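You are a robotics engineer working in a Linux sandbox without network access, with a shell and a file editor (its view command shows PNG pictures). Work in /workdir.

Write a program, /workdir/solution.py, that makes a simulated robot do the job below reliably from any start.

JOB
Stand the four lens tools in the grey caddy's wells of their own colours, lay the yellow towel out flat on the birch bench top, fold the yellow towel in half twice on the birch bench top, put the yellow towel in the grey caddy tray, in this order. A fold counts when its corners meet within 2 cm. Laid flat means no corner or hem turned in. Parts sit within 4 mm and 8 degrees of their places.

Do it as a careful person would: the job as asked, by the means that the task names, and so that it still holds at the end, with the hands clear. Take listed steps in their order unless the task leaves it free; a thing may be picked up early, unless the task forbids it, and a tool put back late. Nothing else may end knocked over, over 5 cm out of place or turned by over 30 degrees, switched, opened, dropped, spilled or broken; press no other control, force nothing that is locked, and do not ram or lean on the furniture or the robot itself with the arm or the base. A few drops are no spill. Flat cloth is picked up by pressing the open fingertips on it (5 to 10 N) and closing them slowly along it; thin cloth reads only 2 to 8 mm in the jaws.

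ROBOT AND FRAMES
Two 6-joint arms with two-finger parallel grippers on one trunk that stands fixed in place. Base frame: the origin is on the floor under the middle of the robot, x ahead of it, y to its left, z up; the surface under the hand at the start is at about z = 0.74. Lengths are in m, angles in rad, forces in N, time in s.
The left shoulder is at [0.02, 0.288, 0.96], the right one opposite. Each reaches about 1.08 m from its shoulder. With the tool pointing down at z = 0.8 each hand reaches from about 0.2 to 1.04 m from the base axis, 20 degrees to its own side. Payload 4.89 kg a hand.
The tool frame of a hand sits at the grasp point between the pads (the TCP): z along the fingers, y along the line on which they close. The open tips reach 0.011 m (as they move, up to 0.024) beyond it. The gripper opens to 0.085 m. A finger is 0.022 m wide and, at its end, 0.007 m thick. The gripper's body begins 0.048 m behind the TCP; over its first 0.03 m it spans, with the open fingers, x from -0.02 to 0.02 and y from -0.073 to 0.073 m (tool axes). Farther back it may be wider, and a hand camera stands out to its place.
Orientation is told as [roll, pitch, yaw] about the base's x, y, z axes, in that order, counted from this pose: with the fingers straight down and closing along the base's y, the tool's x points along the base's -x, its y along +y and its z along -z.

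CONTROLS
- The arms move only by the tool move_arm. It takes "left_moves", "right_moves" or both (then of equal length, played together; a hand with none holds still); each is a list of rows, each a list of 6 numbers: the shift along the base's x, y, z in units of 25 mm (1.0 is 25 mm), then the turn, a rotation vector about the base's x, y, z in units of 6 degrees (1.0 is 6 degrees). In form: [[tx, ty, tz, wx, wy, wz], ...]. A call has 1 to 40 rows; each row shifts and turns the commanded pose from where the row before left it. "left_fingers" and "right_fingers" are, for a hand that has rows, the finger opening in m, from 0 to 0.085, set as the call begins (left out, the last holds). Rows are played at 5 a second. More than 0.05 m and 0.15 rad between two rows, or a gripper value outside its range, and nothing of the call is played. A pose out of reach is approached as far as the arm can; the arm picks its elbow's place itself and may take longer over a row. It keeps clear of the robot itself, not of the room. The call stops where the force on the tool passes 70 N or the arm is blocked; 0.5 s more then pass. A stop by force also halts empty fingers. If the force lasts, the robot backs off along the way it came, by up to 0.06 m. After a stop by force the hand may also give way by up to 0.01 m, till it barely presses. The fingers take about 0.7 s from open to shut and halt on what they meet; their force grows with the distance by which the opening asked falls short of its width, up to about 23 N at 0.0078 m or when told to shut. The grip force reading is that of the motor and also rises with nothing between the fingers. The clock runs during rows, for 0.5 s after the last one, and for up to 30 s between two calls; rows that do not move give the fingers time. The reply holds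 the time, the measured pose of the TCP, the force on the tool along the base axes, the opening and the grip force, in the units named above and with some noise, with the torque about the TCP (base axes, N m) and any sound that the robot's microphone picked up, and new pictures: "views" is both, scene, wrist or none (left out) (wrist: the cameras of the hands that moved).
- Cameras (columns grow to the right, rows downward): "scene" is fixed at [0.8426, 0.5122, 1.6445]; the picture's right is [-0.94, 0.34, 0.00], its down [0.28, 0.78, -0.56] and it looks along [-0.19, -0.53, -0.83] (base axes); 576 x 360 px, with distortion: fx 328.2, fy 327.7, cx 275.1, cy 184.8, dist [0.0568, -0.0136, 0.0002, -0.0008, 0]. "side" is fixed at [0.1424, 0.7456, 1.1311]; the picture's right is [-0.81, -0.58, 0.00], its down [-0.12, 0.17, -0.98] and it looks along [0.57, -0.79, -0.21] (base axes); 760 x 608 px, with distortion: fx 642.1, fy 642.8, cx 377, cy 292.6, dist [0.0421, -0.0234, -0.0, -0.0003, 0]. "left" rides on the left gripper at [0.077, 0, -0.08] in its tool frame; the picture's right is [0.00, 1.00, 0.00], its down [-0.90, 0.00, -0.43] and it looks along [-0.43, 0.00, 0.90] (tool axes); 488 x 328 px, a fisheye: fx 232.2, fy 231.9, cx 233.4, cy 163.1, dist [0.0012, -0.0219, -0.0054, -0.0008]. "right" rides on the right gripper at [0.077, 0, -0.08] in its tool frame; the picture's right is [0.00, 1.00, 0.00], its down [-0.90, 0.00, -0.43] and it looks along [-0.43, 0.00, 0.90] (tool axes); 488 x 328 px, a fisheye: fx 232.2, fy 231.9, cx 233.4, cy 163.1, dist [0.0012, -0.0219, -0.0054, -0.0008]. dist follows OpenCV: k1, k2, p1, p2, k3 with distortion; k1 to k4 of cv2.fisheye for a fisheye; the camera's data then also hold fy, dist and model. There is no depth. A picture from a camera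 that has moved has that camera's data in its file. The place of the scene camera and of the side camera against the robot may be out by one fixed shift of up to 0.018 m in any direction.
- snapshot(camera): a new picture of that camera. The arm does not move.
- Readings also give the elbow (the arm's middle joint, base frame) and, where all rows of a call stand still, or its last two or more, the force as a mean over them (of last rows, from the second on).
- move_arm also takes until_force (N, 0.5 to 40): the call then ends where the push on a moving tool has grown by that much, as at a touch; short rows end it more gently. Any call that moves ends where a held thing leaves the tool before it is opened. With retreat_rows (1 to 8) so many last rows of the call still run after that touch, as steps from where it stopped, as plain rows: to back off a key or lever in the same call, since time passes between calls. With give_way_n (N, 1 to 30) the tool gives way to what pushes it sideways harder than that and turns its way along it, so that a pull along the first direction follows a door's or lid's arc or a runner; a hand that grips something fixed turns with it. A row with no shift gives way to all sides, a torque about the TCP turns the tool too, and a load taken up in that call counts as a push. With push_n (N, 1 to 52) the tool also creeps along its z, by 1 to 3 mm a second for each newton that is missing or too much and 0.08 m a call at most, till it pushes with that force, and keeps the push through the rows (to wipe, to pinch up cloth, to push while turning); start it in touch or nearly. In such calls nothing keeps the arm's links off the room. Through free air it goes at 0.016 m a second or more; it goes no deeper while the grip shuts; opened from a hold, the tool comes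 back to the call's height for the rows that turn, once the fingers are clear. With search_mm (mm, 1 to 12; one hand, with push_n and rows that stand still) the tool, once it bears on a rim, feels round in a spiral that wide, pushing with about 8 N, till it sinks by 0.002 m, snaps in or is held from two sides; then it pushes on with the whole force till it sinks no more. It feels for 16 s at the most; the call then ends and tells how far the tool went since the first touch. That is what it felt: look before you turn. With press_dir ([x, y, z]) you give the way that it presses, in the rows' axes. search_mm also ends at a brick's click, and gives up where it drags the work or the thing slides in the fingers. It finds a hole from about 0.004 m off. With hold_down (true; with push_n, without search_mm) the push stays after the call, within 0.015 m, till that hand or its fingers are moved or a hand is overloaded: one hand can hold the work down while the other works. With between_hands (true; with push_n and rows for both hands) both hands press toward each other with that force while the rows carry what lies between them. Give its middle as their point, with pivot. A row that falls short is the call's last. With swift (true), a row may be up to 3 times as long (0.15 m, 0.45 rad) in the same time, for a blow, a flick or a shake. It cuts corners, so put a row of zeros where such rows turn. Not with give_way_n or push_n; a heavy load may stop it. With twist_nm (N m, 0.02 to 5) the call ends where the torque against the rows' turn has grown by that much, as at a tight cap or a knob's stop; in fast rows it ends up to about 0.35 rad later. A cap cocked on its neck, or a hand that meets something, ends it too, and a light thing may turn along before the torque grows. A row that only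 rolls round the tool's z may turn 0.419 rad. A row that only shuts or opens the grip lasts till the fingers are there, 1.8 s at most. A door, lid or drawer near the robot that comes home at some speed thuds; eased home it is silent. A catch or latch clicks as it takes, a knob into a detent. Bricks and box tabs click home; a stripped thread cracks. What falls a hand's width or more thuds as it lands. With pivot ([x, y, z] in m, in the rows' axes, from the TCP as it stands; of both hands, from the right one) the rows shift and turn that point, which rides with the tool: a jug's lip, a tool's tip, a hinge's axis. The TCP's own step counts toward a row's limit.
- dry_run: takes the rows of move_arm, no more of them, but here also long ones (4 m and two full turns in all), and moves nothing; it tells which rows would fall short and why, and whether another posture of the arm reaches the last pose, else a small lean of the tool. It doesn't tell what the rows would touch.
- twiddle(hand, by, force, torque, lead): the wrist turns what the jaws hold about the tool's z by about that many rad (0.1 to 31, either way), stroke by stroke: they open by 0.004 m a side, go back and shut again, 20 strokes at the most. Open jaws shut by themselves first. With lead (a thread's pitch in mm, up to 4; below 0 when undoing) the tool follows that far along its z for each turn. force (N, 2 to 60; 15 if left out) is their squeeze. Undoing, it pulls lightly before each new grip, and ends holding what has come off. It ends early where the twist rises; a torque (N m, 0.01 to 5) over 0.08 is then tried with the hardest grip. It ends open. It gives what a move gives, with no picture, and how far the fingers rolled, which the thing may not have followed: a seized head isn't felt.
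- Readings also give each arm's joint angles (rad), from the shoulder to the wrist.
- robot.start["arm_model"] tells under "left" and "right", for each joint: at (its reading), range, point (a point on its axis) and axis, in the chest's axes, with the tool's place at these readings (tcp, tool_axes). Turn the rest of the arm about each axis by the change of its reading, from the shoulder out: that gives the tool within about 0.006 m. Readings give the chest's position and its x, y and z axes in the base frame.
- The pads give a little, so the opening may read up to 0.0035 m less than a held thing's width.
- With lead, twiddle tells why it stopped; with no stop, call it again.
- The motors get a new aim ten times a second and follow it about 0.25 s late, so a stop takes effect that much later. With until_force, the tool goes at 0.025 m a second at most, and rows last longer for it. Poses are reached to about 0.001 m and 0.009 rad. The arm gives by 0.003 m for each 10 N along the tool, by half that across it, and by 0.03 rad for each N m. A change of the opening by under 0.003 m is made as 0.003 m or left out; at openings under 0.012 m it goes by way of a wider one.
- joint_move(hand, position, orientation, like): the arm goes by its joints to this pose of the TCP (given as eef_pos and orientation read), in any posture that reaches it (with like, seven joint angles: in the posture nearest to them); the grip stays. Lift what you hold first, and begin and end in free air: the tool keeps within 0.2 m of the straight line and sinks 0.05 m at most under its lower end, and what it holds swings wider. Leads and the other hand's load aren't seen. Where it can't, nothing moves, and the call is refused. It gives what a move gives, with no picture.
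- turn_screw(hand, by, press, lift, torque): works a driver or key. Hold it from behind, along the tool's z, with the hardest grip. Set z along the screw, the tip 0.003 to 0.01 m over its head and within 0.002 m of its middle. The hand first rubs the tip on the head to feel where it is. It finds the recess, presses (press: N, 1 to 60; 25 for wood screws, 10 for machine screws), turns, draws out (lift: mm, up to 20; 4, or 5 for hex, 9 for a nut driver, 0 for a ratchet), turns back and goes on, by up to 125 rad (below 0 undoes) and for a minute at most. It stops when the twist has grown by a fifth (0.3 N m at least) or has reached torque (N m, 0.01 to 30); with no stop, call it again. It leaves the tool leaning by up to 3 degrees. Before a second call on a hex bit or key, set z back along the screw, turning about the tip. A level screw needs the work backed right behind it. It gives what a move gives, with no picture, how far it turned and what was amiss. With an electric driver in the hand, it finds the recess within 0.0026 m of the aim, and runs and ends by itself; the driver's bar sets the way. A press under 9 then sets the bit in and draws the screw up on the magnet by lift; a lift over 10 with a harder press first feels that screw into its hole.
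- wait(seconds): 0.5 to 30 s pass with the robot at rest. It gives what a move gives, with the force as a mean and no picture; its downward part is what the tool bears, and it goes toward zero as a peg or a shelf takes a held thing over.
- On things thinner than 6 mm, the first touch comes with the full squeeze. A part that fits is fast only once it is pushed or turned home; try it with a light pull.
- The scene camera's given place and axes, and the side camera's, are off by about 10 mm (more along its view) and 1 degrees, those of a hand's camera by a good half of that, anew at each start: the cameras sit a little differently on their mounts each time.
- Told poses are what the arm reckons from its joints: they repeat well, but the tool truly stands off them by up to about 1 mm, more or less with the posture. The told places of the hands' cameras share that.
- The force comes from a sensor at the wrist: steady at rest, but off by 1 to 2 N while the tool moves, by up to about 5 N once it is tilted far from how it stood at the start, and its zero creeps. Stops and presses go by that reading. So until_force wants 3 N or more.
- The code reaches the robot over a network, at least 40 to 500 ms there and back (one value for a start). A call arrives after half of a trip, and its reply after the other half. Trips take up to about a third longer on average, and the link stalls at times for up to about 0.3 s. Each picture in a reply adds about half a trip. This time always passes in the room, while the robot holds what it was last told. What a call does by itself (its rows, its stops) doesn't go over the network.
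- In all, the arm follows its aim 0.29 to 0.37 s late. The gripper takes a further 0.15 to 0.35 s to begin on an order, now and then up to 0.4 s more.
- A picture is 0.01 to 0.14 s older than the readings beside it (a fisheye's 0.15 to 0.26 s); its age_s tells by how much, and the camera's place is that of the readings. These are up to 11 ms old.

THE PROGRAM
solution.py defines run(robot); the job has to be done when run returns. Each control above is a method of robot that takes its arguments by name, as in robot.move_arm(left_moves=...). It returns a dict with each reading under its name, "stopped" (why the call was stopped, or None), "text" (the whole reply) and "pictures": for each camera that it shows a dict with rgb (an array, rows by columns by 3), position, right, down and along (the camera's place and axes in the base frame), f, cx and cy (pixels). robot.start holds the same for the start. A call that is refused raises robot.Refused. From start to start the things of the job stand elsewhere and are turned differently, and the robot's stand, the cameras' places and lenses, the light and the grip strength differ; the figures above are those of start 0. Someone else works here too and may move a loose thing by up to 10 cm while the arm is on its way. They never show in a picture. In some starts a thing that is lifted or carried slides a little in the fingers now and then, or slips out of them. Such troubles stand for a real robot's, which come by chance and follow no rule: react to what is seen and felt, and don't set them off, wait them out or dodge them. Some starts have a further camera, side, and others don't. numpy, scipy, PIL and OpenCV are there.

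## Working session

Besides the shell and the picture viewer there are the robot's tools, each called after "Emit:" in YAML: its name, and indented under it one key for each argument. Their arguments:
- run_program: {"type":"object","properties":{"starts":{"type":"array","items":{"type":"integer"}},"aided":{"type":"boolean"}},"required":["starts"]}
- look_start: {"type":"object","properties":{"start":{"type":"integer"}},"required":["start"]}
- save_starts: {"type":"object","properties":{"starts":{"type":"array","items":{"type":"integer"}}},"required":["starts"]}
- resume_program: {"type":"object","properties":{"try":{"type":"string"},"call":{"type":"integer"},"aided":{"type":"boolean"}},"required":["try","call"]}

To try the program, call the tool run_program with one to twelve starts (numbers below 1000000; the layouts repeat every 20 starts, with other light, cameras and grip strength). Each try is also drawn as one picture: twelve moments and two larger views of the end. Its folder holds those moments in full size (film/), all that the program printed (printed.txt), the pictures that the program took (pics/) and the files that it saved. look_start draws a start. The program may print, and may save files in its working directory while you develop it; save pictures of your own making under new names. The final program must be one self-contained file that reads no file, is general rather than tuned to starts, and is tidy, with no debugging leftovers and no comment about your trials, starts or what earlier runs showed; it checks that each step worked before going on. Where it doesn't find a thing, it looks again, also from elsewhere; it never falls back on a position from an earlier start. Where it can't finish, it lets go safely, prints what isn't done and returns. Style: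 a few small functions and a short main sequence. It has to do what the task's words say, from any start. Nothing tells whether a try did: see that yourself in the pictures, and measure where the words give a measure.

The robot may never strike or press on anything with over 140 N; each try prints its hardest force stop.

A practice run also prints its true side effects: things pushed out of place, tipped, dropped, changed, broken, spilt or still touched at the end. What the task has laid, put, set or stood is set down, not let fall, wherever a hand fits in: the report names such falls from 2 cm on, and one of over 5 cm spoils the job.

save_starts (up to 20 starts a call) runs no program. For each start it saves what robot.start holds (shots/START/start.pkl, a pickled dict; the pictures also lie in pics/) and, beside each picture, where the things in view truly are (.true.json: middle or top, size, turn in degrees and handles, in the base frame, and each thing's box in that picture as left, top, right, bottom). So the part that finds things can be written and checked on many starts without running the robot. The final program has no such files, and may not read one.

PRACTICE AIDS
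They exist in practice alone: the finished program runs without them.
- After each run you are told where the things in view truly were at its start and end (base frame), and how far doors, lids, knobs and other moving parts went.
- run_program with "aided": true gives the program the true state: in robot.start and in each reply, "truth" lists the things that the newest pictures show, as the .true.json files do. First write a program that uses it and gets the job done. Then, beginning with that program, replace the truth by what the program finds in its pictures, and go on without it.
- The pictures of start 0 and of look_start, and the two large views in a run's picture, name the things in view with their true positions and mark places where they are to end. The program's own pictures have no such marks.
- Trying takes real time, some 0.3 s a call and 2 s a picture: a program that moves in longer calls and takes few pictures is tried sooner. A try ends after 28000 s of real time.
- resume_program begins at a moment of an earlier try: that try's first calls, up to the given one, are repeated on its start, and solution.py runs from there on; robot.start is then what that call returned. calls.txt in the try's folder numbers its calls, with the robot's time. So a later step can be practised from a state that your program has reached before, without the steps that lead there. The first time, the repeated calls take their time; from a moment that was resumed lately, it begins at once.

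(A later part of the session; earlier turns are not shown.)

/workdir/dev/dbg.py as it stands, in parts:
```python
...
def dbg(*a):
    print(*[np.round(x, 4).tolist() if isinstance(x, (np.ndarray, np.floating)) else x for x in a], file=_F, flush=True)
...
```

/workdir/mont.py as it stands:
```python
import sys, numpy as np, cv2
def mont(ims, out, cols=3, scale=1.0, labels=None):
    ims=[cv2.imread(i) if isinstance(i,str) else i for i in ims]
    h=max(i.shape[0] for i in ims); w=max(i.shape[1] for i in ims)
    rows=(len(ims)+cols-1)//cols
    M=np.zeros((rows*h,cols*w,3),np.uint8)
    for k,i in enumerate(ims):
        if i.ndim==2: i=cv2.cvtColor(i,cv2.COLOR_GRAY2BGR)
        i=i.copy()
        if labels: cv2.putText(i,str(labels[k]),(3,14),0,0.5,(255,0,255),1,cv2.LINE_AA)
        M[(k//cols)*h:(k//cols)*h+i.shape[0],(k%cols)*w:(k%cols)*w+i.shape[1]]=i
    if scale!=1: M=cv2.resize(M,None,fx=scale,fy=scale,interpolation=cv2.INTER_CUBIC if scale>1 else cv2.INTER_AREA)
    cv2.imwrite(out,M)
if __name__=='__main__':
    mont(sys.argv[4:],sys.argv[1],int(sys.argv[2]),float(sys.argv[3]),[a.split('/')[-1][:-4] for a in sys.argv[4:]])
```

```bash
cd /workdir/dev; for r in 046 047 048 049 050; do echo == $r; python3 st.py $r 2>/dev/null | grep -v "^     " | sed 's/.*feet([^)]*)//' | cut -c1-200; done; cat dr.py
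```

```text
== 046
 0.28 D 0.37 D 0.47 D 0.68 1.00* 0.99*
 0.24 D 0.31 D 0.53 D 0.82 0.99* 0.99*
 0.27 D 0.68 0.75 miss D 0.84 D 0.89 1.03 1.03*
 0.28 D 0.65 0.73 D 0.84 1.02* 1.02*
 0.31 D 0.73 0.87 D 0.83 1.01*
 0.30 D 0.55 D 0.79 1.01 1.01 miss D 0.83 1.01* 1.02*
 0.31 miss D 0.40 0.24 D 0.31 D 0.55 D 0.86 1.02* 1.02*
 0.26 D 0.54 D 0.84 1.02*
 0.27 D 0.32 D 0.48 D 0.84 1.00 1.01 D 0.98 1.01 1.01 D 0.75 0.99 1.00 GIVEUP time
 0.28 D 0.57 D 0.46 D 0.68 miss D 0.71 D 0.85 1.01* 1.02*
 0.28 0.21 D 0.47 D 0.51 D 0.54 D 0.45 D 0.29 D 0.35 D 0.41 D 0.59 D 0.64 D 0.44 GIVEUP time
 0.28 D 0.57 D 0.78 1.01*
== 047
90: 
92: 
93: 
95: 
96: 
97: 
98: 
102: 
105: 
107: 
109: 
110: 
== 048
8: 
== 049
 0.24 D 0.37 D 0.65 0.69 0.70 miss D 0.85 1.01*
 0.24 D 0.58 D 0.75 0.89 0.89 miss D 0.92 0.99 0.99 D 0.84 1.02 1.02*
 0.26 D 0.68 0.79 0.85 miss D 0.85 miss D 0.81 1.00 1.00*
 0.31 D 0.55 D 0.76 0.97 1.01*
 0.31 D 0.52 D 0.73 D 0.88 1.01*
 0.31 miss D 0.41 D 0.65 D 0.64 D 0.28 D 0.41 D 0.28 miss D GIVEUP the towel was not found
 0.26 D 0.41 D GIVEUP the towel was not found
 0.27 D 0.62 D 0.72 0.75 miss D 0.81 1.02* 1.02*
 0.27 D 0.29 D 0.42 D 0.60 D 0.71 D 0.78 0.91 D 0.82 1.01* 1.01*
 0.28 D 0.52 D 0.66 D 0.86 1.02*
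 0.24 D 0.58 D 0.73 miss D 0.80 1.01* 1.01*
 0.28 D 0.44 D 0.45 D 0.63 D 0.56 D 0.81 0.92 0.92 miss D 0.77 miss D 0.79 GIVEUP time
== 050
 0.24 D 0.61 D 0.72 D 0.77 0.93 miss D 0.81 1.01* 1.02*
 0.26 D 0.65 D 0.72 D 0.85 1.01*
 0.28 D 0.52 D 0.65 D 0.84 1.01*
 0.30 D 0.58 D 0.66 D 0.74 D 0.63 D 0.63 D 0.79 1.01 1.02 miss D 0.76 1.00 1.02 D 0.89 1.02 1.03 D 0.85 GIVEUP time
 0.32 miss D 0.43 D 0.29 D 0.43 D 0.41 D 0.61 D 0.62 D 0.64 D 0.67 D 0.66 D 0.65 D 0.64 D 0.71 miss D 0.84 1.01 1.02 GIVEUP time
 0.25 D 0.28 D 0.59 D 0.84 1.00*
 0.26 D 0.59 D 0.65 D 0.85 1.01*
 0.24 D 0.47 D 0.81 1.00* 1.01*
 0.27 D 0.62 D 0.77 1.01 1.02 D 0.32 D 0.80 1.01 1.02*
 0.28 D 0.49 miss D 0.69 D 0.82 1.01 1.02 miss D 0.78 0.97 0.97 1.02*
 0.28 0.22 D 0.35 D 0.42 D 0.43 D 0.42 miss D 0.71 D 0.67 miss D 0.71 D 0.71 D 0.73 0.75 D 0.28 GIVEUP time
 0.28 D 0.47 D 0.81 1.01*
import sys,pickle,glob,re,ast,numpy as np
exec(open('rounds.py').read().split("def panels")[0])
R=[]
for r in sys.argv[1].split(','):
  for run in sorted(glob.glob('../runs/%s_start*'%r),key=lambda r:int(r.split('start')[-1])):
    try: L=pickle.load(open(run+'/log.pkl','rb')); b=next(t for e in L if e['tag']=='pic' for t in e['st'].get('truth',[]) if 'bench' in t['name'])
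    except Exception: continue
    front=b['top'][0]-0.3425
    rounds=[e for e in L if e['tag']=='round']; k=-1; half=None; info={}
    for l in open(run+'/dbg.txt'):
        if l.startswith('ROUND'): k+=1
        m=re.search(r'run-up \[([\d.]+).*half ([\d.]+)',l)
        if m: info[k]=(float(m[1]),float(m[2]))
    for k,(ru,half) in info.items():
        if k+1<len(rounds):
            o=rounds[k+1]['outline']; oh=(front-o[:,0]); 
            R.append((cover(rounds[k]['outline']),half,ru,cover(o),oh.max(),(oh>0).sum()*0.002,np.ptp(o[:,0]),rounds[k]['params'].get('along',0.025),rounds[k]['params'].get('low',0.27),int(r),int(run.split('start')[-1])))
R=np.array(R); np.save('/tmp/dr.npy',R); np.set_printoptions(suppress=True,linewidth=200,precision=3)
for lo,hi in ((0,.35),(.35,.45),(.45,.55),(.55,.7),(.7,1.1)):
    for a,b in ((0,.1),(.1,.113),(.113,.145),(.145,.17),(.17,.3)):
        s=R[(R[:,0]>=lo)&(R[:,0]<hi)&(R[:,1]>=a)&(R[:,1]<b)]
        if len(s): print('cover %.2f-%.2f half %.3f-%.3f n=%2d after %.2f good %.2f overhang mean %.3f max %.3f depth %.2f min %.2f'%(lo,hi,a,b,len(s),s[:,3].mean(),(s[:,3]>0.72).mean(),s[:,4].mean(),s[:,4].max(),s[:,6].mean(),s[:,6].min()))
for j,n in ((7,'along'),(8,'low')):
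    for v in np.unique(R[:,j]):
        s=R[(R[:,j]==v)&(R[:,9]>=46)]; print(n,v,len(s),'gain %.3f'%(s[:,3]-s[:,0]).mean(), 'from>0.6: %.2f'%s[s[:,0]>0.6,3].mean())
```

```bash
cd /workdir/dev; python3 rounds.py 053 139,148,169 0.8 11
```

```text
(no output)
```

View /tmp/a.png

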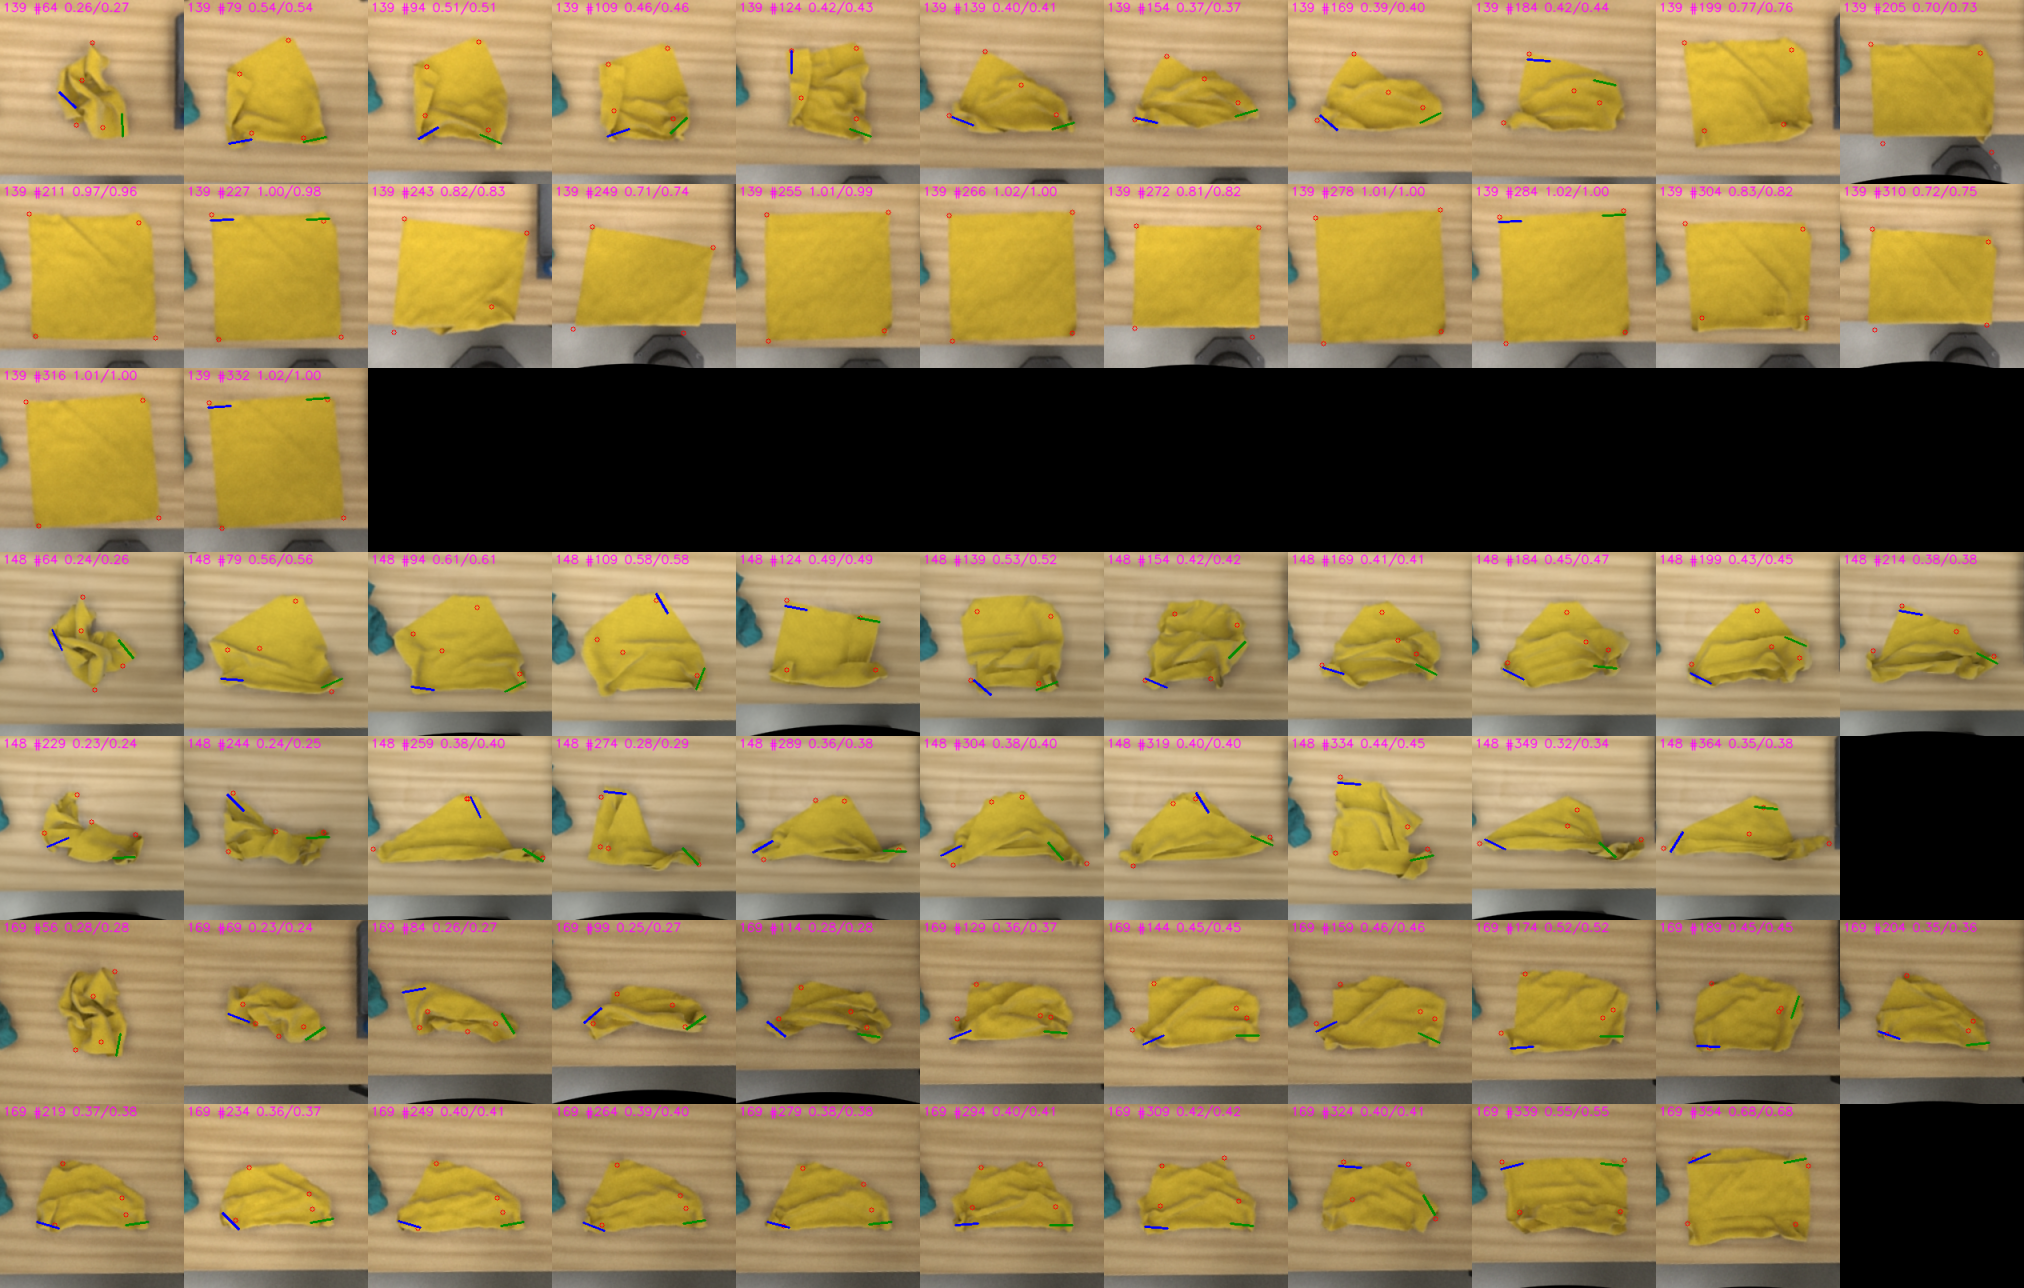

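```bash
cd /workdir/dev; grep -n -A32 "^#326 " ../runs/053_start158/dbg.txt | cut -c1-250; cat pics.py; ls ../runs/053_start158/film | head -30
```

```text
460:#326 t=795.3 r=2428 26 L [0.574, 0.2564, 1.1137] [0, 0, 10] F[0.7, -6.5, -0.4] w0.0037/39 R [0.5732, 0.0919, 1.1147] [0, 0, 4] F[-0.9, 6.6, -0.1] w0.0028/40 {'until_force': 3} stopped in row 3 (left hand): the force on the tool changed by as much
461-   way -1 run-up [0.23, 0.0] half 0.0789
462-#327 t=797.8 r=2437 8 L [0.8334, 0.2532, 1.0942] [1, 0, 10] F[0.2, -3.4, -0.1] w0.0037/39 R [0.8233, 0.0945, 1.096] [-2, -27, 3] F[-0.5, 2.3, -0.8] w0.0028/39 {}
463-#328 t=799.0 r=2441 2 L [0.8331, 0.2533, 1.0347] [0, 0, 10] F[0.0, -2.5, -0.1] w0.0037/39 R [0.8245, 0.0951, 1.0373] [-2, -21, 4] F[-0.1, 2.5, -0.5] w0.0028/38 {}
464-#329 t=802.3 r=2452 12 L [0.5832, 0.254, 0.7932] [0, 0, 10] F[0.3, -2.8, -0.2] w0.0037/39 R [0.584, 0.0949, 0.793] [0, 0, 4] F[-0.4, 3.1, -0.1] w0.0028/38 {}
465-#330 t=803.7 r=2457 3 L [0.5434, 0.2527, 0.77] [0, 0, 10] F[1.3, -2.2, 3.7] w0.0037/38 R [0.5435, 0.0949, 0.7705] [0, 0, 3] F[0.7, 2.1, 2.4] w0.0028/39 {}
466-#331 t=805.1 r=2463 3 L [0.523, 0.2629, 0.768] [0, 0, 10] F[-0.3, 0.3, -0.2] w0.0605/0 R [0.5231, 0.0839, 0.7675] [0, 0, 3] F[0.3, -0.3, -0.2] w0.0600/0 {'left_fingers': 0.06, 'right_fingers': 0.06}
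467-#332 t=806.6 r=2467 3 L [0.5231, 0.2641, 0.9006] [0, 0, 10] F[-0.5, 0.5, -0.4] w0.0605/0 R [0.5225, 0.0838, 0.9003] [0, 0, 3] F[-0.1, -0.1, -1.0] w0.0600/0 {}
468-#333 t=809.8 r=2477 11 L [0.6582, 0.1735, 1.1657] [0, 12, 0] F[-1.1, 1.1, -0.8] w0.0851/0 R [0.4535, -0.2498, 1.0197] [0, 0, 0] F[-0.1, -0.2, -0.8] w0.0851/0 {'views': 'wrist', 'left_fingers': 0.085, 'right_fingers': 0.085}
469-      towel [[0.427, -0.265, 0.751], [0.49, -0.207, 0.749], [0.439, -0.323, 0.802], [0.455, -0.285, 0.963]] 1.024 0.14
470-#334 t=813.1 r=2489 20 L [0.3628, -0.1727, 1.1081] [0, -15, 0] F[-1.1, -0.3, 0.9] w0.0851/0 R [0.3489, -0.5714, 1.02] [0, 0, 0] F[-0.3, -1.6, -1.0] w0.0851/0 {'views': 'wrist', 'left_fingers': 0.085, 'right_fingers': 0.085} left hand out of reach
471-      towel [[0.372, -0.569, 0.752], [0.441, -0.558, 0.752], [0.348, -0.634, 0.8], [0.355, -0.605, 0.964]] 1.024 0.14
472-ROUND cover 0.45 False [0.3722, 0.1769, 0.2921, 0.1481] [0.0068, 0.0013, 0.0078, 0.0002] [0.039, 0.3747] {}
473-#335 t=817.3 r=2500 15 L [0.5011, 0.4826, 1.0109] [0, 0, 0] F[-0.5, 0.2, 0.0] w0.0851/0 {} stops so far: 1
474-#336 t=820.4 r=2511 11 R [0.3935, -0.7814, 0.8145] [0, 0, 0] F[0.0, -0.8, 0.0] w0.0600/0 {'views': 'wrist', 'right_fingers': 0.06} stops so far: 1
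475-      towel [[0.348, -0.592, 0.744], [0.438, -0.566, 0.751], [0.362, -0.689, 0.741], [0.391, -0.794, 0.774]] 0.815 0.32
476-   edge [-0.005, 0.011] 0.12549417615907388
477-#337 t=823.2 r=2519 5 R [0.3879, -0.7709, 0.77] [0, 0, 0] F[0.0, -0.6, 0.4] w0.0605/0 {'until_force': 12} stops so far: 1
478-#338 t=825.4 r=2527 7 R [0.3884, -0.7721, 0.7641] [0, 0, 0] F[0.3, -0.6, 6.5] w0.0607/2 {'push_n': 7, 'press_dir': [0, 0, -1]} stops so far: 1
479-#339 t=829.3 r=2546 3 R [0.3882, -0.7724, 0.7707] [0, 0, 0] F[0.6, -0.8, 7.3] w0.0076/23 {'push_n': 7, 'press_dir': [0, 0, -1], 'right_fingers': 0.0} stops so far: 1
480-#340 t=830.5 r=2553 2 R [0.388, -0.7713, 0.7787] [0, 0, 0] F[0.1, -0.5, -0.4] w0.0064/19 {} stops so far: 1
481-PINCH 0 right o0.060 w0.0064/19
482-#341 t=831.6 r=2558 1 L [0.5, 0.4796, 1.0097] [0, 0, 0] F[-0.3, 1.0, 0.2] w0.0851/0 {} stops so far: 1
483-#342 t=834.3 r=2571 9 R [0.3878, -0.7708, 1.1445] [0, 0, 0] F[-0.5, -0.2, -0.2] w0.0064/19 {} stops so far: 1
484-#343 t=840.2 r=2597 24 R [0.6276, 0.2676, 1.1495] [17, -13, -2] F[0.4, -1.1, 0.1] w0.0064/19 {} stops so far: 1
485-#344 t=843.3 r=2612 10 R [0.5339, 0.0252, 0.7938] [0, 0, 0] F[-0.1, -0.2, -0.2] w0.0060/18 {} stops so far: 1
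486-#345 t=845.0 r=2618 1 R [0.5339, 0.0253, 0.7938] [0, 0, 0] F[0.2, 0.1, 0.1] w0.0400/0 {'right_fingers': 0.04} stops so far: 1
487-#346 t=846.4 r=2623 3 R [0.534, 0.0256, 0.8999] [0, 0, 0] F[0.2, -0.4, -0.4] w0.0400/0 {} stops so far: 1
488-#347 t=849.4 r=2634 11 L [0.6477, 0.1742, 1.1661] [0, 12, 0] F[-1.1, 0.7, -0.9] w0.0851/0 R [0.4427, -0.2505, 1.0196] [0, 0, 0] F[0.0, -0.4, -0.6] w0.0851/0 {'views': 'wrist', 'left_fingers': 0.085, 'right_fingers': 0.085} stops so far: 1
489-      towel [[0.431, -0.227, 0.743], [0.44, -0.164, 0.756], [0.483, -0.333, 0.799], [0.456, -0.274, 0.975]] 1.024 0.17
490-#348 t=853.1 r=2647 20 L [0.3306, -0.2062, 1.1189] [0, -15, 0] F[0.0, 0.4, 1.0] w0.0851/0 R [0.3156, -0.6051, 1.0193] [0, 0, 0] F[0.4, 0.2, -0.3] w0.0851/0 {'views': 'wrist', 'left_fingers': 0.085, 'right_fingers': 0.085} left hand out of reach, 
491-      towel [[0.315, -0.569, 0.742], [0.351, -0.508, 0.757], [0.354, -0.682, 0.799], [0.331, -0.629, 0.974]] 1.023 0.18
492-ROUND cover 0.58 False [0.4877, 0.1872, 0.2994, 0.1752] [0.0128, 0.0003, 0.0067, 0.0418] [0.039, 0.3747] {}
import sys,pickle; sys.path.insert(0,'..')
from mont import *
L=pickle.load(open('../runs/%s/log.pkl'%sys.argv[1],'rb')); ns=[int(a) for a in sys.argv[2].split(',')]; ims=[];lab=[]
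for e in L:
    if e['tag']=='pic' and e['n'] in ns:
        for h,p in e['st']['pictures'].items(): ims.append(np.ascontiguousarray(p['rgb'][...,::-1])); lab.append('#%d %s'%(e['n'],h))
mont(ims,'/tmp/a.png',int(sys.argv[3]),float(sys.argv[4]),lab)
00_0s.png
01_42s.png
02_76s.png
03_100s.png
04_146s.png
05_210s.png
06_297s.png
07_413s.png
08_570s.png
09_669s.png
10_785s.png
11_891s.png
```

```bash
cd /workdir/dev; python3 pics.py 053_start158 320,333,336,347,348 3 1.3; grep -n -A14 "^#318 " ../runs/053_start158/dbg.txt | cut -c1-250; tail -22 ../runs/053_start158/dbg.txt | cut -c1-220
```

```text
447:#318 t=775.6 r=2376 11 L [0.6634, 0.174, 1.1654] [0, 12, 0] F[-0.9, 0.3, -0.9] w0.0851/0 R [0.4582, -0.25, 1.0197] [0, 0, 0] F[0.0, 0.1, -0.4] w0.0851/0 {'views': 'wrist', 'left_fingers': 0.085, 'right_fingers': 0.085}
448-      towel [[0.626, 0.306, 0.756], [0.541, 0.183, 0.741], [0.537, -0.012, 0.778], [0.583, 0.126, 0.741]] 0.787 0.39
449-ROUND cover 0.40 False [0.2467, 0.1938, 0.2205, 0.2349] [0.0462, 0.0046, 0.0129, 0.0044] [0.049, 0.3747] {}
450-#319 t=779.8 r=2381 15 L [0.6114, 0.285, 0.8152] [-2, 0, 13] F[-0.3, 0.3, 0.4] w0.0559/0 R [0.6322, 0.1104, 0.8141] [2, 0, 8] F[-0.1, -0.7, -0.1] w0.0564/0 {'views': 'wrist', 'left_fingers': 0.056, 'right_fingers': 0.056}
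451-   edge [0.009, 0.001] 0.4708752307685526
452-   edge [0.0, -0.002] 0.7651045771299012
453-#320 t=782.7 r=2385 5 L [0.6198, 0.2845, 0.77] [-2, 0, 14] F[-0.4, 0.7, 0.2] w0.0559/0 R [0.6325, 0.1082, 0.7706] [2, 0, 8] F[0.3, -0.6, 0.0] w0.0564/0 {'until_force': 12}
454-#321 t=785.0 r=2390 7 L [0.6202, 0.284, 0.7613] [-2, 0, 14] F[-2.1, 0.0, 6.9] w0.0568/2 R [0.633, 0.1079, 0.7622] [2, 0, 8] F[-1.2, -1.2, 6.6] w0.0568/2 {'push_n': 7, 'press_dir': [0, 0, -1]}
455-#322 t=788.4 r=2405 3 L [0.621, 0.2819, 0.7684] [-2, 0, 14] F[0.9, -6.8, 7.6] w0.0080/33 R [0.6322, 0.1114, 0.766] [3, 0, 8] F[-0.6, 8.8, 6.6] w0.0032/39 {'push_n': 7, 'press_dir': [0, 0, -1], 'left_fingers': 0.0, 'right_fingers': 0.0}
456-#323 t=790.6 r=2413 2 L [0.6197, 0.2809, 0.7772] [-2, 0, 14] F[1.0, -10.4, -0.1] w0.0037/39 R [0.6312, 0.1114, 0.7747] [3, 0, 8] F[-1.5, 10.1, -0.5] w0.0032/40 {}
457-PINCH 0 left o0.056 w0.0037/39 right o0.056 w0.0032/40
458-#324 t=792.2 r=2419 4 L [0.6119, 0.269, 0.9234] [0, 0, 12] F[1.0, -8.8, -0.6] w0.0037/39 R [0.6178, 0.1028, 0.9231] [0, 0, 5] F[-1.1, 8.9, -0.8] w0.0032/39 {}
459-#325 t=794.1 r=2425 5 L [0.5744, 0.2573, 1.1135] [0, 0, 10] F[1.0, -9.1, -0.6] w0.0037/39 R [0.5739, 0.0907, 1.1139] [0, 0, 4] F[-1.1, 9.3, -0.9] w0.0032/39 {}
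460-#326 t=795.3 r=2428 26 L [0.574, 0.2564, 1.1137] [0, 0, 10] F[0.7, -6.5, -0.4] w0.0037/39 R [0.5732, 0.0919, 1.1147] [0, 0, 4] F[-0.9, 6.6, -0.1] w0.0028/40 {'until_force': 3} stopped in row 3 (left hand): the force on the tool changed by as much
461-   way -1 run-up [0.23, 0.0] half 0.0789
      towel [[0.431, -0.227, 0.743], [0.44, -0.164, 0.756], [0.483, -0.333, 0.799], [0.456, -0.274, 0.975]] 1.024 0.17
#348 t=853.1 r=2647 20 L [0.3306, -0.2062, 1.1189] [0, -15, 0] F[0.0, 0.4, 1.0] w0.0851/0 R [0.3156, -0.6051, 1.0193] [0, 0, 0] F[0.4, 0.2, -0.3] w0.0851/0 {'views': 'wrist', 'left_fingers': 0.085, 'right_fingers': 0.085
      towel [[0.315, -0.569, 0.742], [0.351, -0.508, 0.757], [0.354, -0.682, 0.799], [0.331, -0.629, 0.974]] 1.023 0.18
ROUND cover 0.58 False [0.4877, 0.1872, 0.2994, 0.1752] [0.0128, 0.0003, 0.0067, 0.0418] [0.039, 0.3747] {}
#349 t=857.5 r=2656 16 L [0.4995, 0.4804, 1.0103] [0, 0, -1] F[-0.3, 0.2, 0.4] w0.0851/0 {} stops so far: 1
#350 t=860.2 r=2665 9 R [0.3322, -0.7196, 0.8146] [0, 0, -30] F[0.4, -0.6, 0.2] w0.0605/0 {'views': 'wrist', 'right_fingers': 0.06} stops so far: 1
      towel [[0.315, -0.575, 0.743], [0.36, -0.516, 0.756], [0.343, -0.727, 0.741], [0.33, -0.722, 0.788]] 0.815 0.31
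   edge [0.012, 0.012] 0.1258930474319892
#351 t=863.0 r=2673 5 R [0.3449, -0.7081, 0.7703] [0, 0, -30] F[-0.3, -0.9, 1.5] w0.0605/1 {'until_force': 12} stops so far: 1
#352 t=865.3 r=2680 7 R [0.345, -0.7087, 0.766] [0, 0, -30] F[-0.3, -0.9, 4.7] w0.0607/1 {'push_n': 7, 'press_dir': [0, 0, -1]} stops so far: 1
#353 t=869.8 r=2697 3 R [0.3452, -0.7092, 0.7707] [0, 0, -30] F[0.3, -0.5, 7.9] w0.0099/35 {'push_n': 7, 'press_dir': [0, 0, -1], 'right_fingers': 0.0} stops so far: 1
#354 t=871.0 r=2703 2 R [0.3443, -0.7082, 0.7802] [0, 0, -30] F[0.1, -0.3, 0.1] w0.0097/34 {} stops so far: 1
PINCH 0 right o0.060 w0.0097/34
#355 t=872.1 r=2707 1 L [0.4998, 0.4802, 1.0101] [0, 0, 0] F[-0.5, 0.2, -0.1] w0.0851/0 {} stops so far: 1
#356 t=874.7 r=2721 9 R [0.3453, -0.7082, 1.1436] [0, 0, -30] F[0.2, -0.6, -0.6] w0.0097/33 {} stops so far: 1
#357 t=880.3 r=2750 23 R [0.6274, 0.2671, 1.1478] [21, -3, -31] F[0.8, -0.6, 0.1] w0.0092/33 {} stops so far: 1
#358 t=883.3 r=2766 10 R [0.5337, 0.024, 0.7945] [1, 0, -30] F[0.2, 0.0, -0.1] w0.0092/32 {} stops so far: 1
#359 t=884.8 r=2772 1 R [0.5336, 0.0241, 0.7944] [0, 0, -30] F[0.1, -0.1, 0.2] w0.0400/0 {'right_fingers': 0.04} stops so far: 1
#360 t=886.2 r=2776 3 R [0.5339, 0.0239, 0.9003] [0, 0, -30] F[0.4, -0.2, -0.6] w0.0400/0 {} stops so far: 1
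GIVEUP the towel could not be laid flat
#361 t=887.3 r=2778 1 L [0.5001, 0.4798, 1.0102] [0, 0, 0] F[-0.6, 0.3, -0.1] w0.0851/0 {} stops so far: 1
#362 t=890.7 r=2790 12 R [0.4998, -0.4808, 1.0105] [0, 0, 0] F[0.0, 0.1, -0.4] w0.0400/0 {} stops so far: 1
```

View /tmp/a.png

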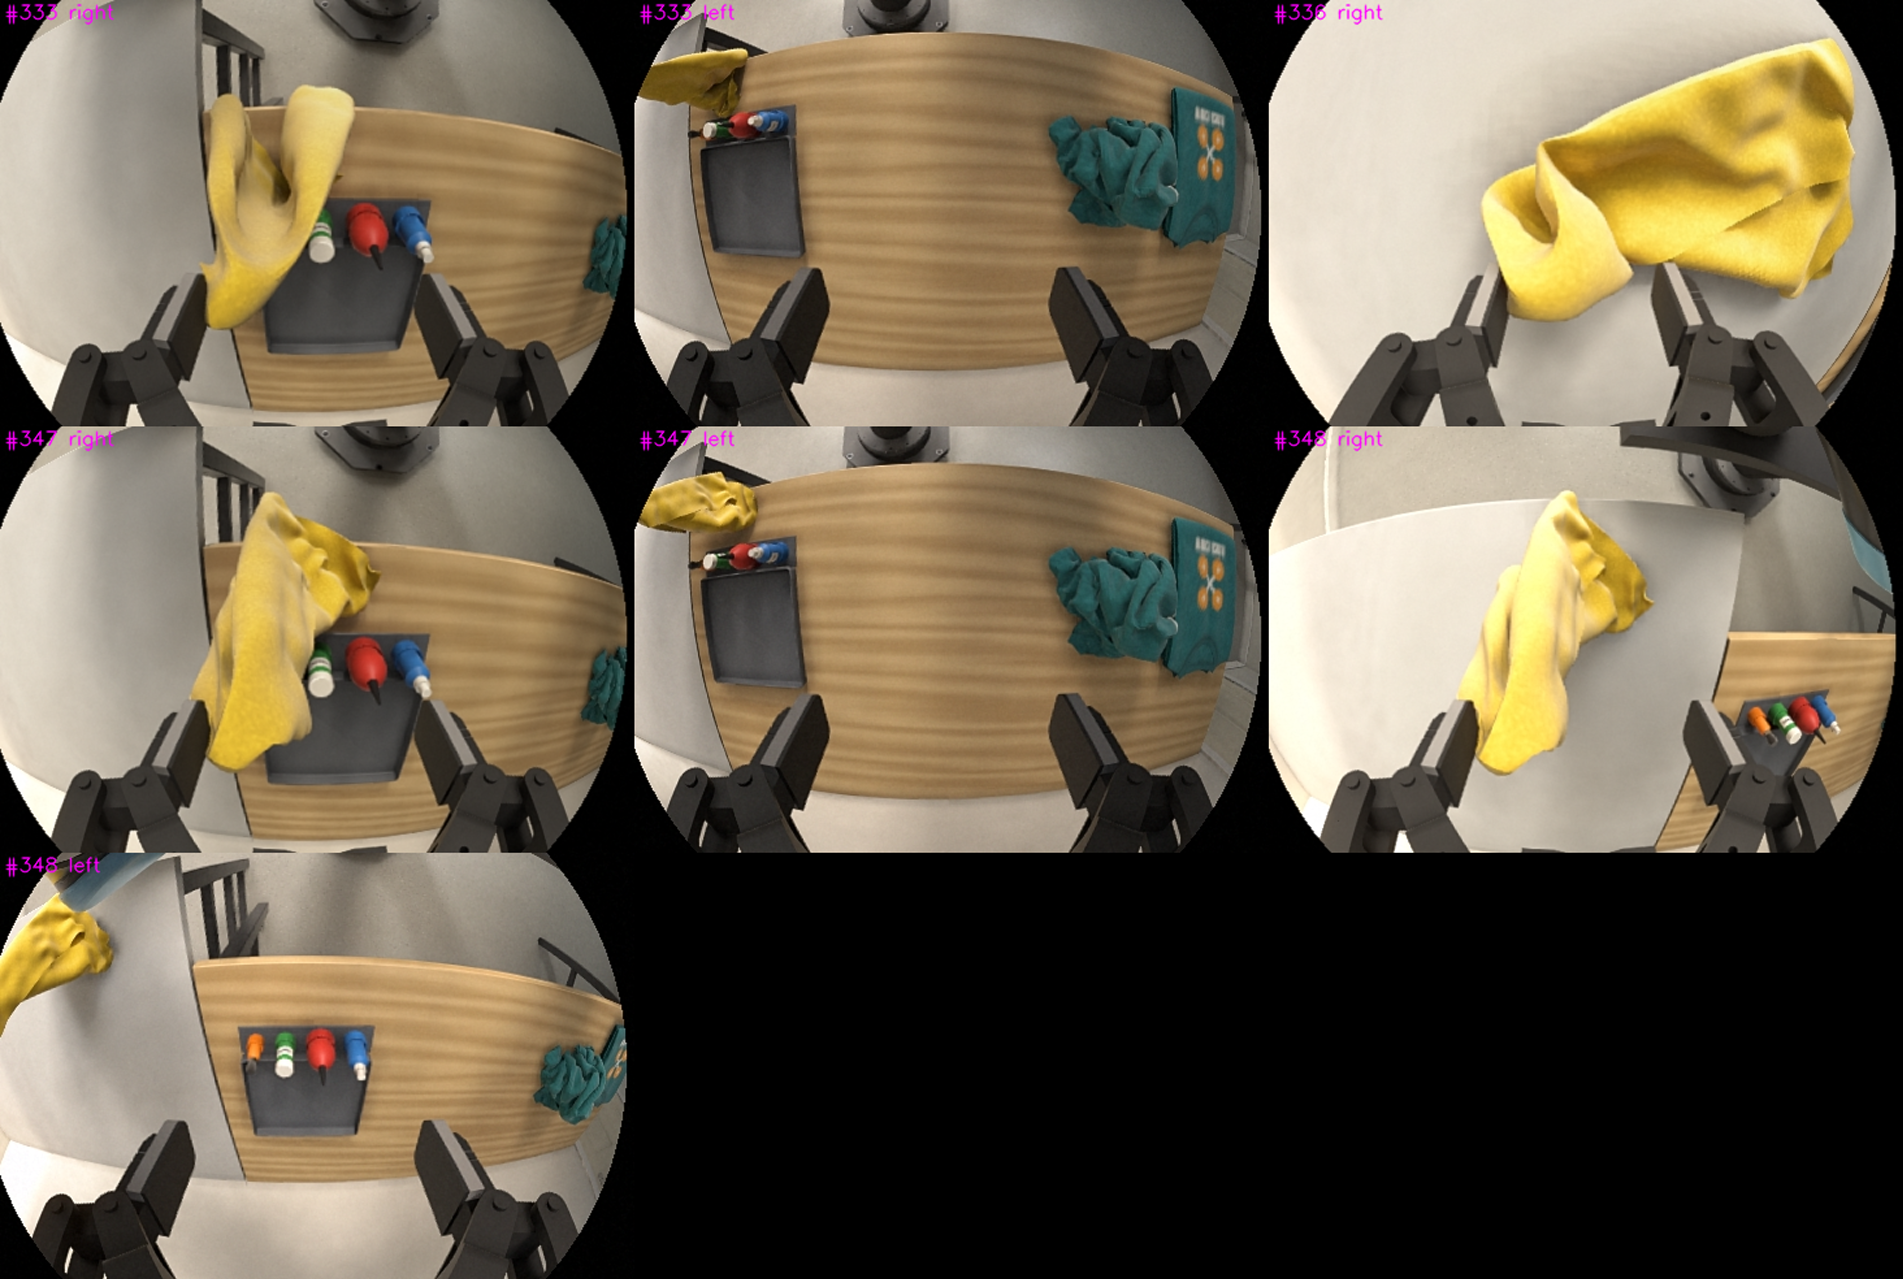

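```bash
cd /workdir/dev; for s in 118 122; do echo == $s; grep -v "towel \[\[" ../runs/049_start$s/dbg.txt | awk '/^PINCH/{last=NR} {a[NR]=$0} END{for(i=last-3;i<=last+16&&i<=NR;i++) print a[i]}' | cut -c1-215; done
cat > tens.py <<'E'
import glob,re,ast,numpy as np,sys
T=[]
for d in sorted(glob.glob('../runs/0[345]*_start*')):
    try: L=open(d+'/dbg.txt').read().split('\n')
    except Exception: continue
    prev=None
    for i,l in enumerate(L):
        if l.startswith('#'): prev=l
        if l.startswith('PINCH') and 'left' in l and 'right' in l and 'w0.000' not in l and 'o0.056' in l:
            F=[ast.literal_eval(x) for x in re.findall(r'F(\[[^\]]*\])',prev)]
            P=[np.array(ast.literal_eval(x)) for x in re.findall(r'[LR] (\[[^\]]*\])',prev)]
            if len(F)==2: T.append((np.hypot(*F[0][:2])/2+np.hypot(*F[1][:2])/2,np.linalg.norm(P[0]-P[1]),d[8:],prev.split()[0]))
t=np.array([x[0] for x in T]); print(len(t),np.percentile(t,[10,25,50,75,90,95,99]))
for x in sorted(T,reverse=True)[:25]: print('%.1f %.3f'%x[:2],*x[2:])
E
python3 tens.py
```

```text
== 118
#170 t=440.4 r=1439 7 R [0.5838, 0.0976, 0.7591] [1, 0, 3] F[0.0, -0.1, 6.6] w0.0707/2 {'push_n': 7, 'press_dir': [0, 0, -1]}
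#171 t=444.1 r=1451 3 R [0.584, 0.0976, 0.7669] [2, 0, 3] F[1.3, 0.4, 5.9] w0.0032/42 {'push_n': 7, 'press_dir': [0, 0, -1], 'right_fingers': 0.0}
#172 t=445.4 r=1458 2 R [0.5831, 0.0969, 0.775] [2, 0, 3] F[0.1, 0.2, -0.7] w0.0032/42 {'views': 'wrist'}
PINCH 1 right o0.070 w0.0032/42
#173 t=447.3 r=1469 4 L [0.5267, 0.2568, 0.9242] [0, 0, 10] F[-0.7, 0.0, -1.0] w0.0041/42 R [0.5932, 0.0808, 0.9246] [0, 0, -18] F[0.8, 1.0, -0.8] w0.0032/42 {}
#174 t=449.5 r=1479 5 L [0.5736, 0.2593, 1.1138] [0, 0, -12] F[-0.6, -0.1, -1.0] w0.0041/42 R [0.574, 0.0717, 1.1137] [0, 0, -39] F[0.8, 0.8, -1.3] w0.0032/42 {}
#175 t=453.6 r=1500 24 L [0.5736, 0.3285, 1.1135] [0, 0, -12] F[-0.6, -2.4, 0.0] w0.0041/42 R [0.5739, 0.0022, 1.1139] [0, 0, -39] F[1.2, 2.0, -0.5] w0.0032/43 {'views': 'both', 'until_force': 3} stopped in row 17 (
   way -1 run-up [0.23, 0.0] half 0.1605
#176 t=456.5 r=1511 8 L [0.8331, 0.3259, 1.0944] [0, 0, -11] F[-0.5, -1.7, -0.9] w0.0041/42 R [0.8269, 0.005, 1.0972] [9, -12, -40] F[0.6, 2.1, -1.1] w0.0027/42 {}
#177 t=457.9 r=1517 2 L [0.8343, 0.3261, 1.035] [0, 0, -11] F[-0.9, -1.9, -0.4] w0.0041/41 R [0.8298, 0.0055, 1.0368] [6, -8, -39] F[1.1, 2.2, -0.7] w0.0032/42 {}
#178 t=461.6 r=1534 14 L [0.4936, 0.3266, 0.794] [0, 0, -11] F[-0.2, -1.4, -0.5] w0.0041/42 R [0.4943, 0.0058, 0.7947] [0, 0, -39] F[1.3, 2.7, -0.1] w0.0027/41 {}
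#179 t=463.1 r=1544 3 L [0.454, 0.3259, 0.7687] [0, 0, -12] F[0.6, -1.9, 3.3] w0.0041/42 R [0.4537, 0.0046, 0.7684] [0, 0, -39] F[1.9, 2.5, 2.0] w0.0032/41 {'views': 'wrist'}
#180 t=465.6 r=1558 3 L [0.4335, 0.3356, 0.7671] [0, 0, -11] F[0.0, 0.1, -0.3] w0.0604/0 R [0.4331, -0.0058, 0.7677] [0, 0, -39] F[1.1, 0.4, -0.5] w0.0604/0 {'views': 'wrist', 'left_fingers': 0.06, 'right_fingers': 
#181 t=467.6 r=1568 3 L [0.4332, 0.3356, 0.9005] [0, 0, -11] F[0.1, 0.5, -0.7] w0.0604/0 R [0.4331, -0.0052, 0.8998] [0, 0, -39] F[0.6, 0.7, -0.8] w0.0604/0 {'views': 'wrist'}
#182 t=471.0 r=1574 11 L [0.6579, 0.1658, 1.165] [0, 12, 0] F[-1.2, -0.6, -1.1] w0.0852/0 R [0.4539, -0.2503, 1.0201] [0, 0, 0] F[1.0, 0.7, -1.0] w0.0852/0 {'views': 'wrist', 'left_fingers': 0.085, 'right_fingers': 
#183 t=473.8 r=1578 8 L [0.587, -0.085, 1.1992] [0, 3, 0] F[-0.5, 0.5, -0.6] w0.0852/0 R [0.4534, -0.4646, 1.0205] [0, 0, 0] F[0.3, 1.4, -1.5] w0.0852/0 {'views': 'wrist', 'left_fingers': 0.085, 'right_fingers': 0.0
#184 t=477.8 r=1584 14 L [0.6575, 0.416, 1.1954] [0, 12, 0] F[-0.8, -0.3, -1.4] w0.0852/0 R [0.4533, -0.2493, 1.0206] [0, 0, 0] F[0.6, 0.3, -0.7] w0.0852/0 {'views': 'wrist', 'left_fingers': 0.085, 'right_fingers': 
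#185 t=480.6 r=1589 8 L [0.7362, 0.1653, 1.198] [0, 3, 0] F[-0.3, 0.6, -0.7] w0.0852/0 R [0.6035, -0.2505, 1.0195] [0, 0, 0] F[-0.1, 0.9, -0.7] w0.0852/0 {'views': 'wrist', 'left_fingers': 0.085, 'right_fingers': 0.
GIVEUP the towel was not found
== 122
#76 t=176.2 r=444 7 L [0.5179, 0.3074, 0.7643] [2, 0, -93] F[-0.8, -0.4, 6.0] w0.0568/2 R [0.6548, 0.1735, 0.7603] [2, 0, 27] F[-1.0, -0.2, 6.7] w0.0564/1 {'push_n': 7, 'press_dir': [0, 0, -1]}
#77 t=182.2 r=472 3 L [0.5186, 0.3074, 0.7697] [3, 0, -93] F[2.2, -0.5, 7.4] w0.0072/36 R [0.6549, 0.1743, 0.7651] [2, 0, 27] F[-0.3, 0.3, 7.4] w0.0028/13 {'push_n': 7, 'press_dir': [0, 0, -1], 'left_fingers': 0.0, 
#78 t=183.3 r=479 2 L [0.518, 0.3075, 0.7796] [2, 0, -93] F[0.8, -0.7, 0.4] w0.0064/34 R [0.6546, 0.1738, 0.7734] [2, 0, 27] F[-1.1, 0.4, -0.4] w0.0028/12 {'views': 'wrist'}
PINCH 0 left o0.056 w0.0064/34 right o0.056 w0.0028/12
#79 t=184.8 r=488 4 L [0.5824, 0.2884, 0.9234] [0, 0, -116] F[0.3, -0.2, -0.8] w0.0064/34 R [0.6531, 0.1221, 0.9241] [0, 0, 4] F[0.0, 0.1, -0.5] w0.0028/13 {}
#80 t=186.6 r=498 5 L [0.6191, 0.2584, 1.1138] [0, 0, -138] F[0.6, -0.5, -0.7] w0.0064/34 R [0.6182, 0.0791, 1.1147] [0, 0, -18] F[-0.2, 0.1, -0.4] w0.0028/13 {}
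#81 t=187.9 r=509 25 L [0.6193, 0.2654, 1.1136] [0, 0, -138] F[0.7, -2.8, 0.2] w0.0064/34 R [0.6171, 0.0716, 1.1147] [0, 0, -18] F[-0.5, 2.8, -0.1] w0.0028/13 {'views': 'both', 'until_force': 3} stopped in row 4 (le
   way -1 run-up [0.23, 0.0] half 0.0941
#82 t=190.2 r=523 8 L [0.8768, 0.2631, 1.0957] [2, 2, -139] F[-0.4, -0.5, -0.2] w0.0064/33 R [0.8658, 0.0749, 1.0979] [12, -31, -22] F[-1.4, 0.2, -0.8] w0.0028/13 {}
#83 t=191.2 r=528 2 L [0.879, 0.2626, 1.0344] [0, 0, -138] F[0.6, -0.8, -0.6] w0.0064/33 R [0.8681, 0.0748, 1.0379] [9, -25, -21] F[-1.1, 0.1, -0.5] w0.0028/13 {}
#84 t=194.8 r=547 14 L [0.5388, 0.2631, 0.7935] [0, 0, -138] F[1.3, 0.1, 0.6] w0.0064/34 R [0.5398, 0.0748, 0.794] [0, 0, -19] F[0.4, 0.3, -0.6] w0.0028/13 {}
#85 t=196.1 r=557 3 L [0.5022, 0.2621, 0.7756] [0, 0, -139] F[5.1, -1.2, 18.8] w0.0068/34 R [0.4985, 0.0748, 0.7681] [0, 0, -19] F[0.5, 1.5, 0.2] w0.0028/13 {'views': 'wrist'}
#86 t=198.0 r=568 3 L [0.4788, 0.2729, 0.7673] [0, 0, -138] F[0.8, -0.1, 0.3] w0.0608/0 R [0.4788, 0.0648, 0.7678] [0, 0, -19] F[0.4, 0.0, -0.2] w0.0596/0 {'views': 'wrist', 'left_fingers': 0.06, 'right_fingers': 0.
#87 t=199.3 r=576 3 L [0.4788, 0.2729, 0.8996] [0, 0, -138] F[0.8, -0.5, -0.7] w0.0604/0 R [0.4781, 0.0645, 0.9002] [0, 0, -19] F[-0.2, 0.0, -0.7] w0.0596/0 {'views': 'wrist'}
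#88 t=203.8 r=590 19 L [0.7034, 0.1689, 1.1664] [0, 12, 0] F[0.8, -0.1, -0.8] w0.0852/0 R [0.4986, -0.2496, 1.0195] [0, 0, 0] F[-0.2, 0.4, -0.4] w0.0852/0 {'views': 'wrist', 'left_fingers': 0.085, 'right_fingers': 0
#89 t=206.2 r=595 8 L [0.6068, -0.0817, 1.1976] [0, 0, 0] F[0.4, -0.4, -0.1] w0.0852/0 R [0.4985, -0.4614, 1.0199] [0, 0, 0] F[0.0, -0.4, -0.3] w0.0852/0 {'views': 'wrist', 'left_fingers': 0.085, 'right_fingers': 0.
#90 t=209.7 r=601 14 L [0.7044, 0.4196, 1.1953] [0, 12, 0] F[0.5, -0.2, -0.5] w0.0852/0 R [0.4983, -0.2497, 1.0201] [0, 0, 0] F[-0.3, -0.4, -0.4] w0.0852/0 {'views': 'wrist', 'left_fingers': 0.085, 'right_fingers': 
#91 t=212.0 r=606 8 L [0.7582, 0.1682, 1.197] [0, 0, 0] F[0.0, 0.0, -0.4] w0.0852/0 R [0.6498, -0.2498, 1.0197] [0, 0, 0] F[-0.3, 0.3, 0.0] w0.0852/0 {'views': 'wrist', 'left_fingers': 0.085, 'right_fingers': 0.085}
GIVEUP the towel was not found
298 [ 0.3618034   0.58265908  1.2961549   4.26417747  7.77915325 10.33454547
 12.68168967]
16.1 0.172 049_start118 #105
14.6 0.206 030_start58 #121
13.3 0.240 042_start75 #155
12.7 0.252 030_start66 #94
12.1 0.236 053_start139 #232
11.4 0.251 042_start81 #122
11.4 0.242 050_start145 #118
11.1 0.238 049_start112 #153
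11.0 0.251 050_start133 #97
10.8 0.218 042_start73 #114
10.7 0.195 042_start70 #80
10.6 0.189 050_start138 #190
10.6 0.202 042_start75 #94
10.5 0.187 050_start138 #160
10.4 0.182 053_start139 #84
10.3 0.170 053_start158 #323
9.4 0.249 030_start61 #99
9.3 0.223 030_start58 #76
9.2 0.146 049_start126 #107
8.9 0.244 050_start131 #91
8.7 0.177 050_start149 #80
8.6 0.197 042_start70 #185
8.2 0.252 046_start105 #166
8.2 0.205 050_start131 #76
8.1 0.204 046_start95 #87
```

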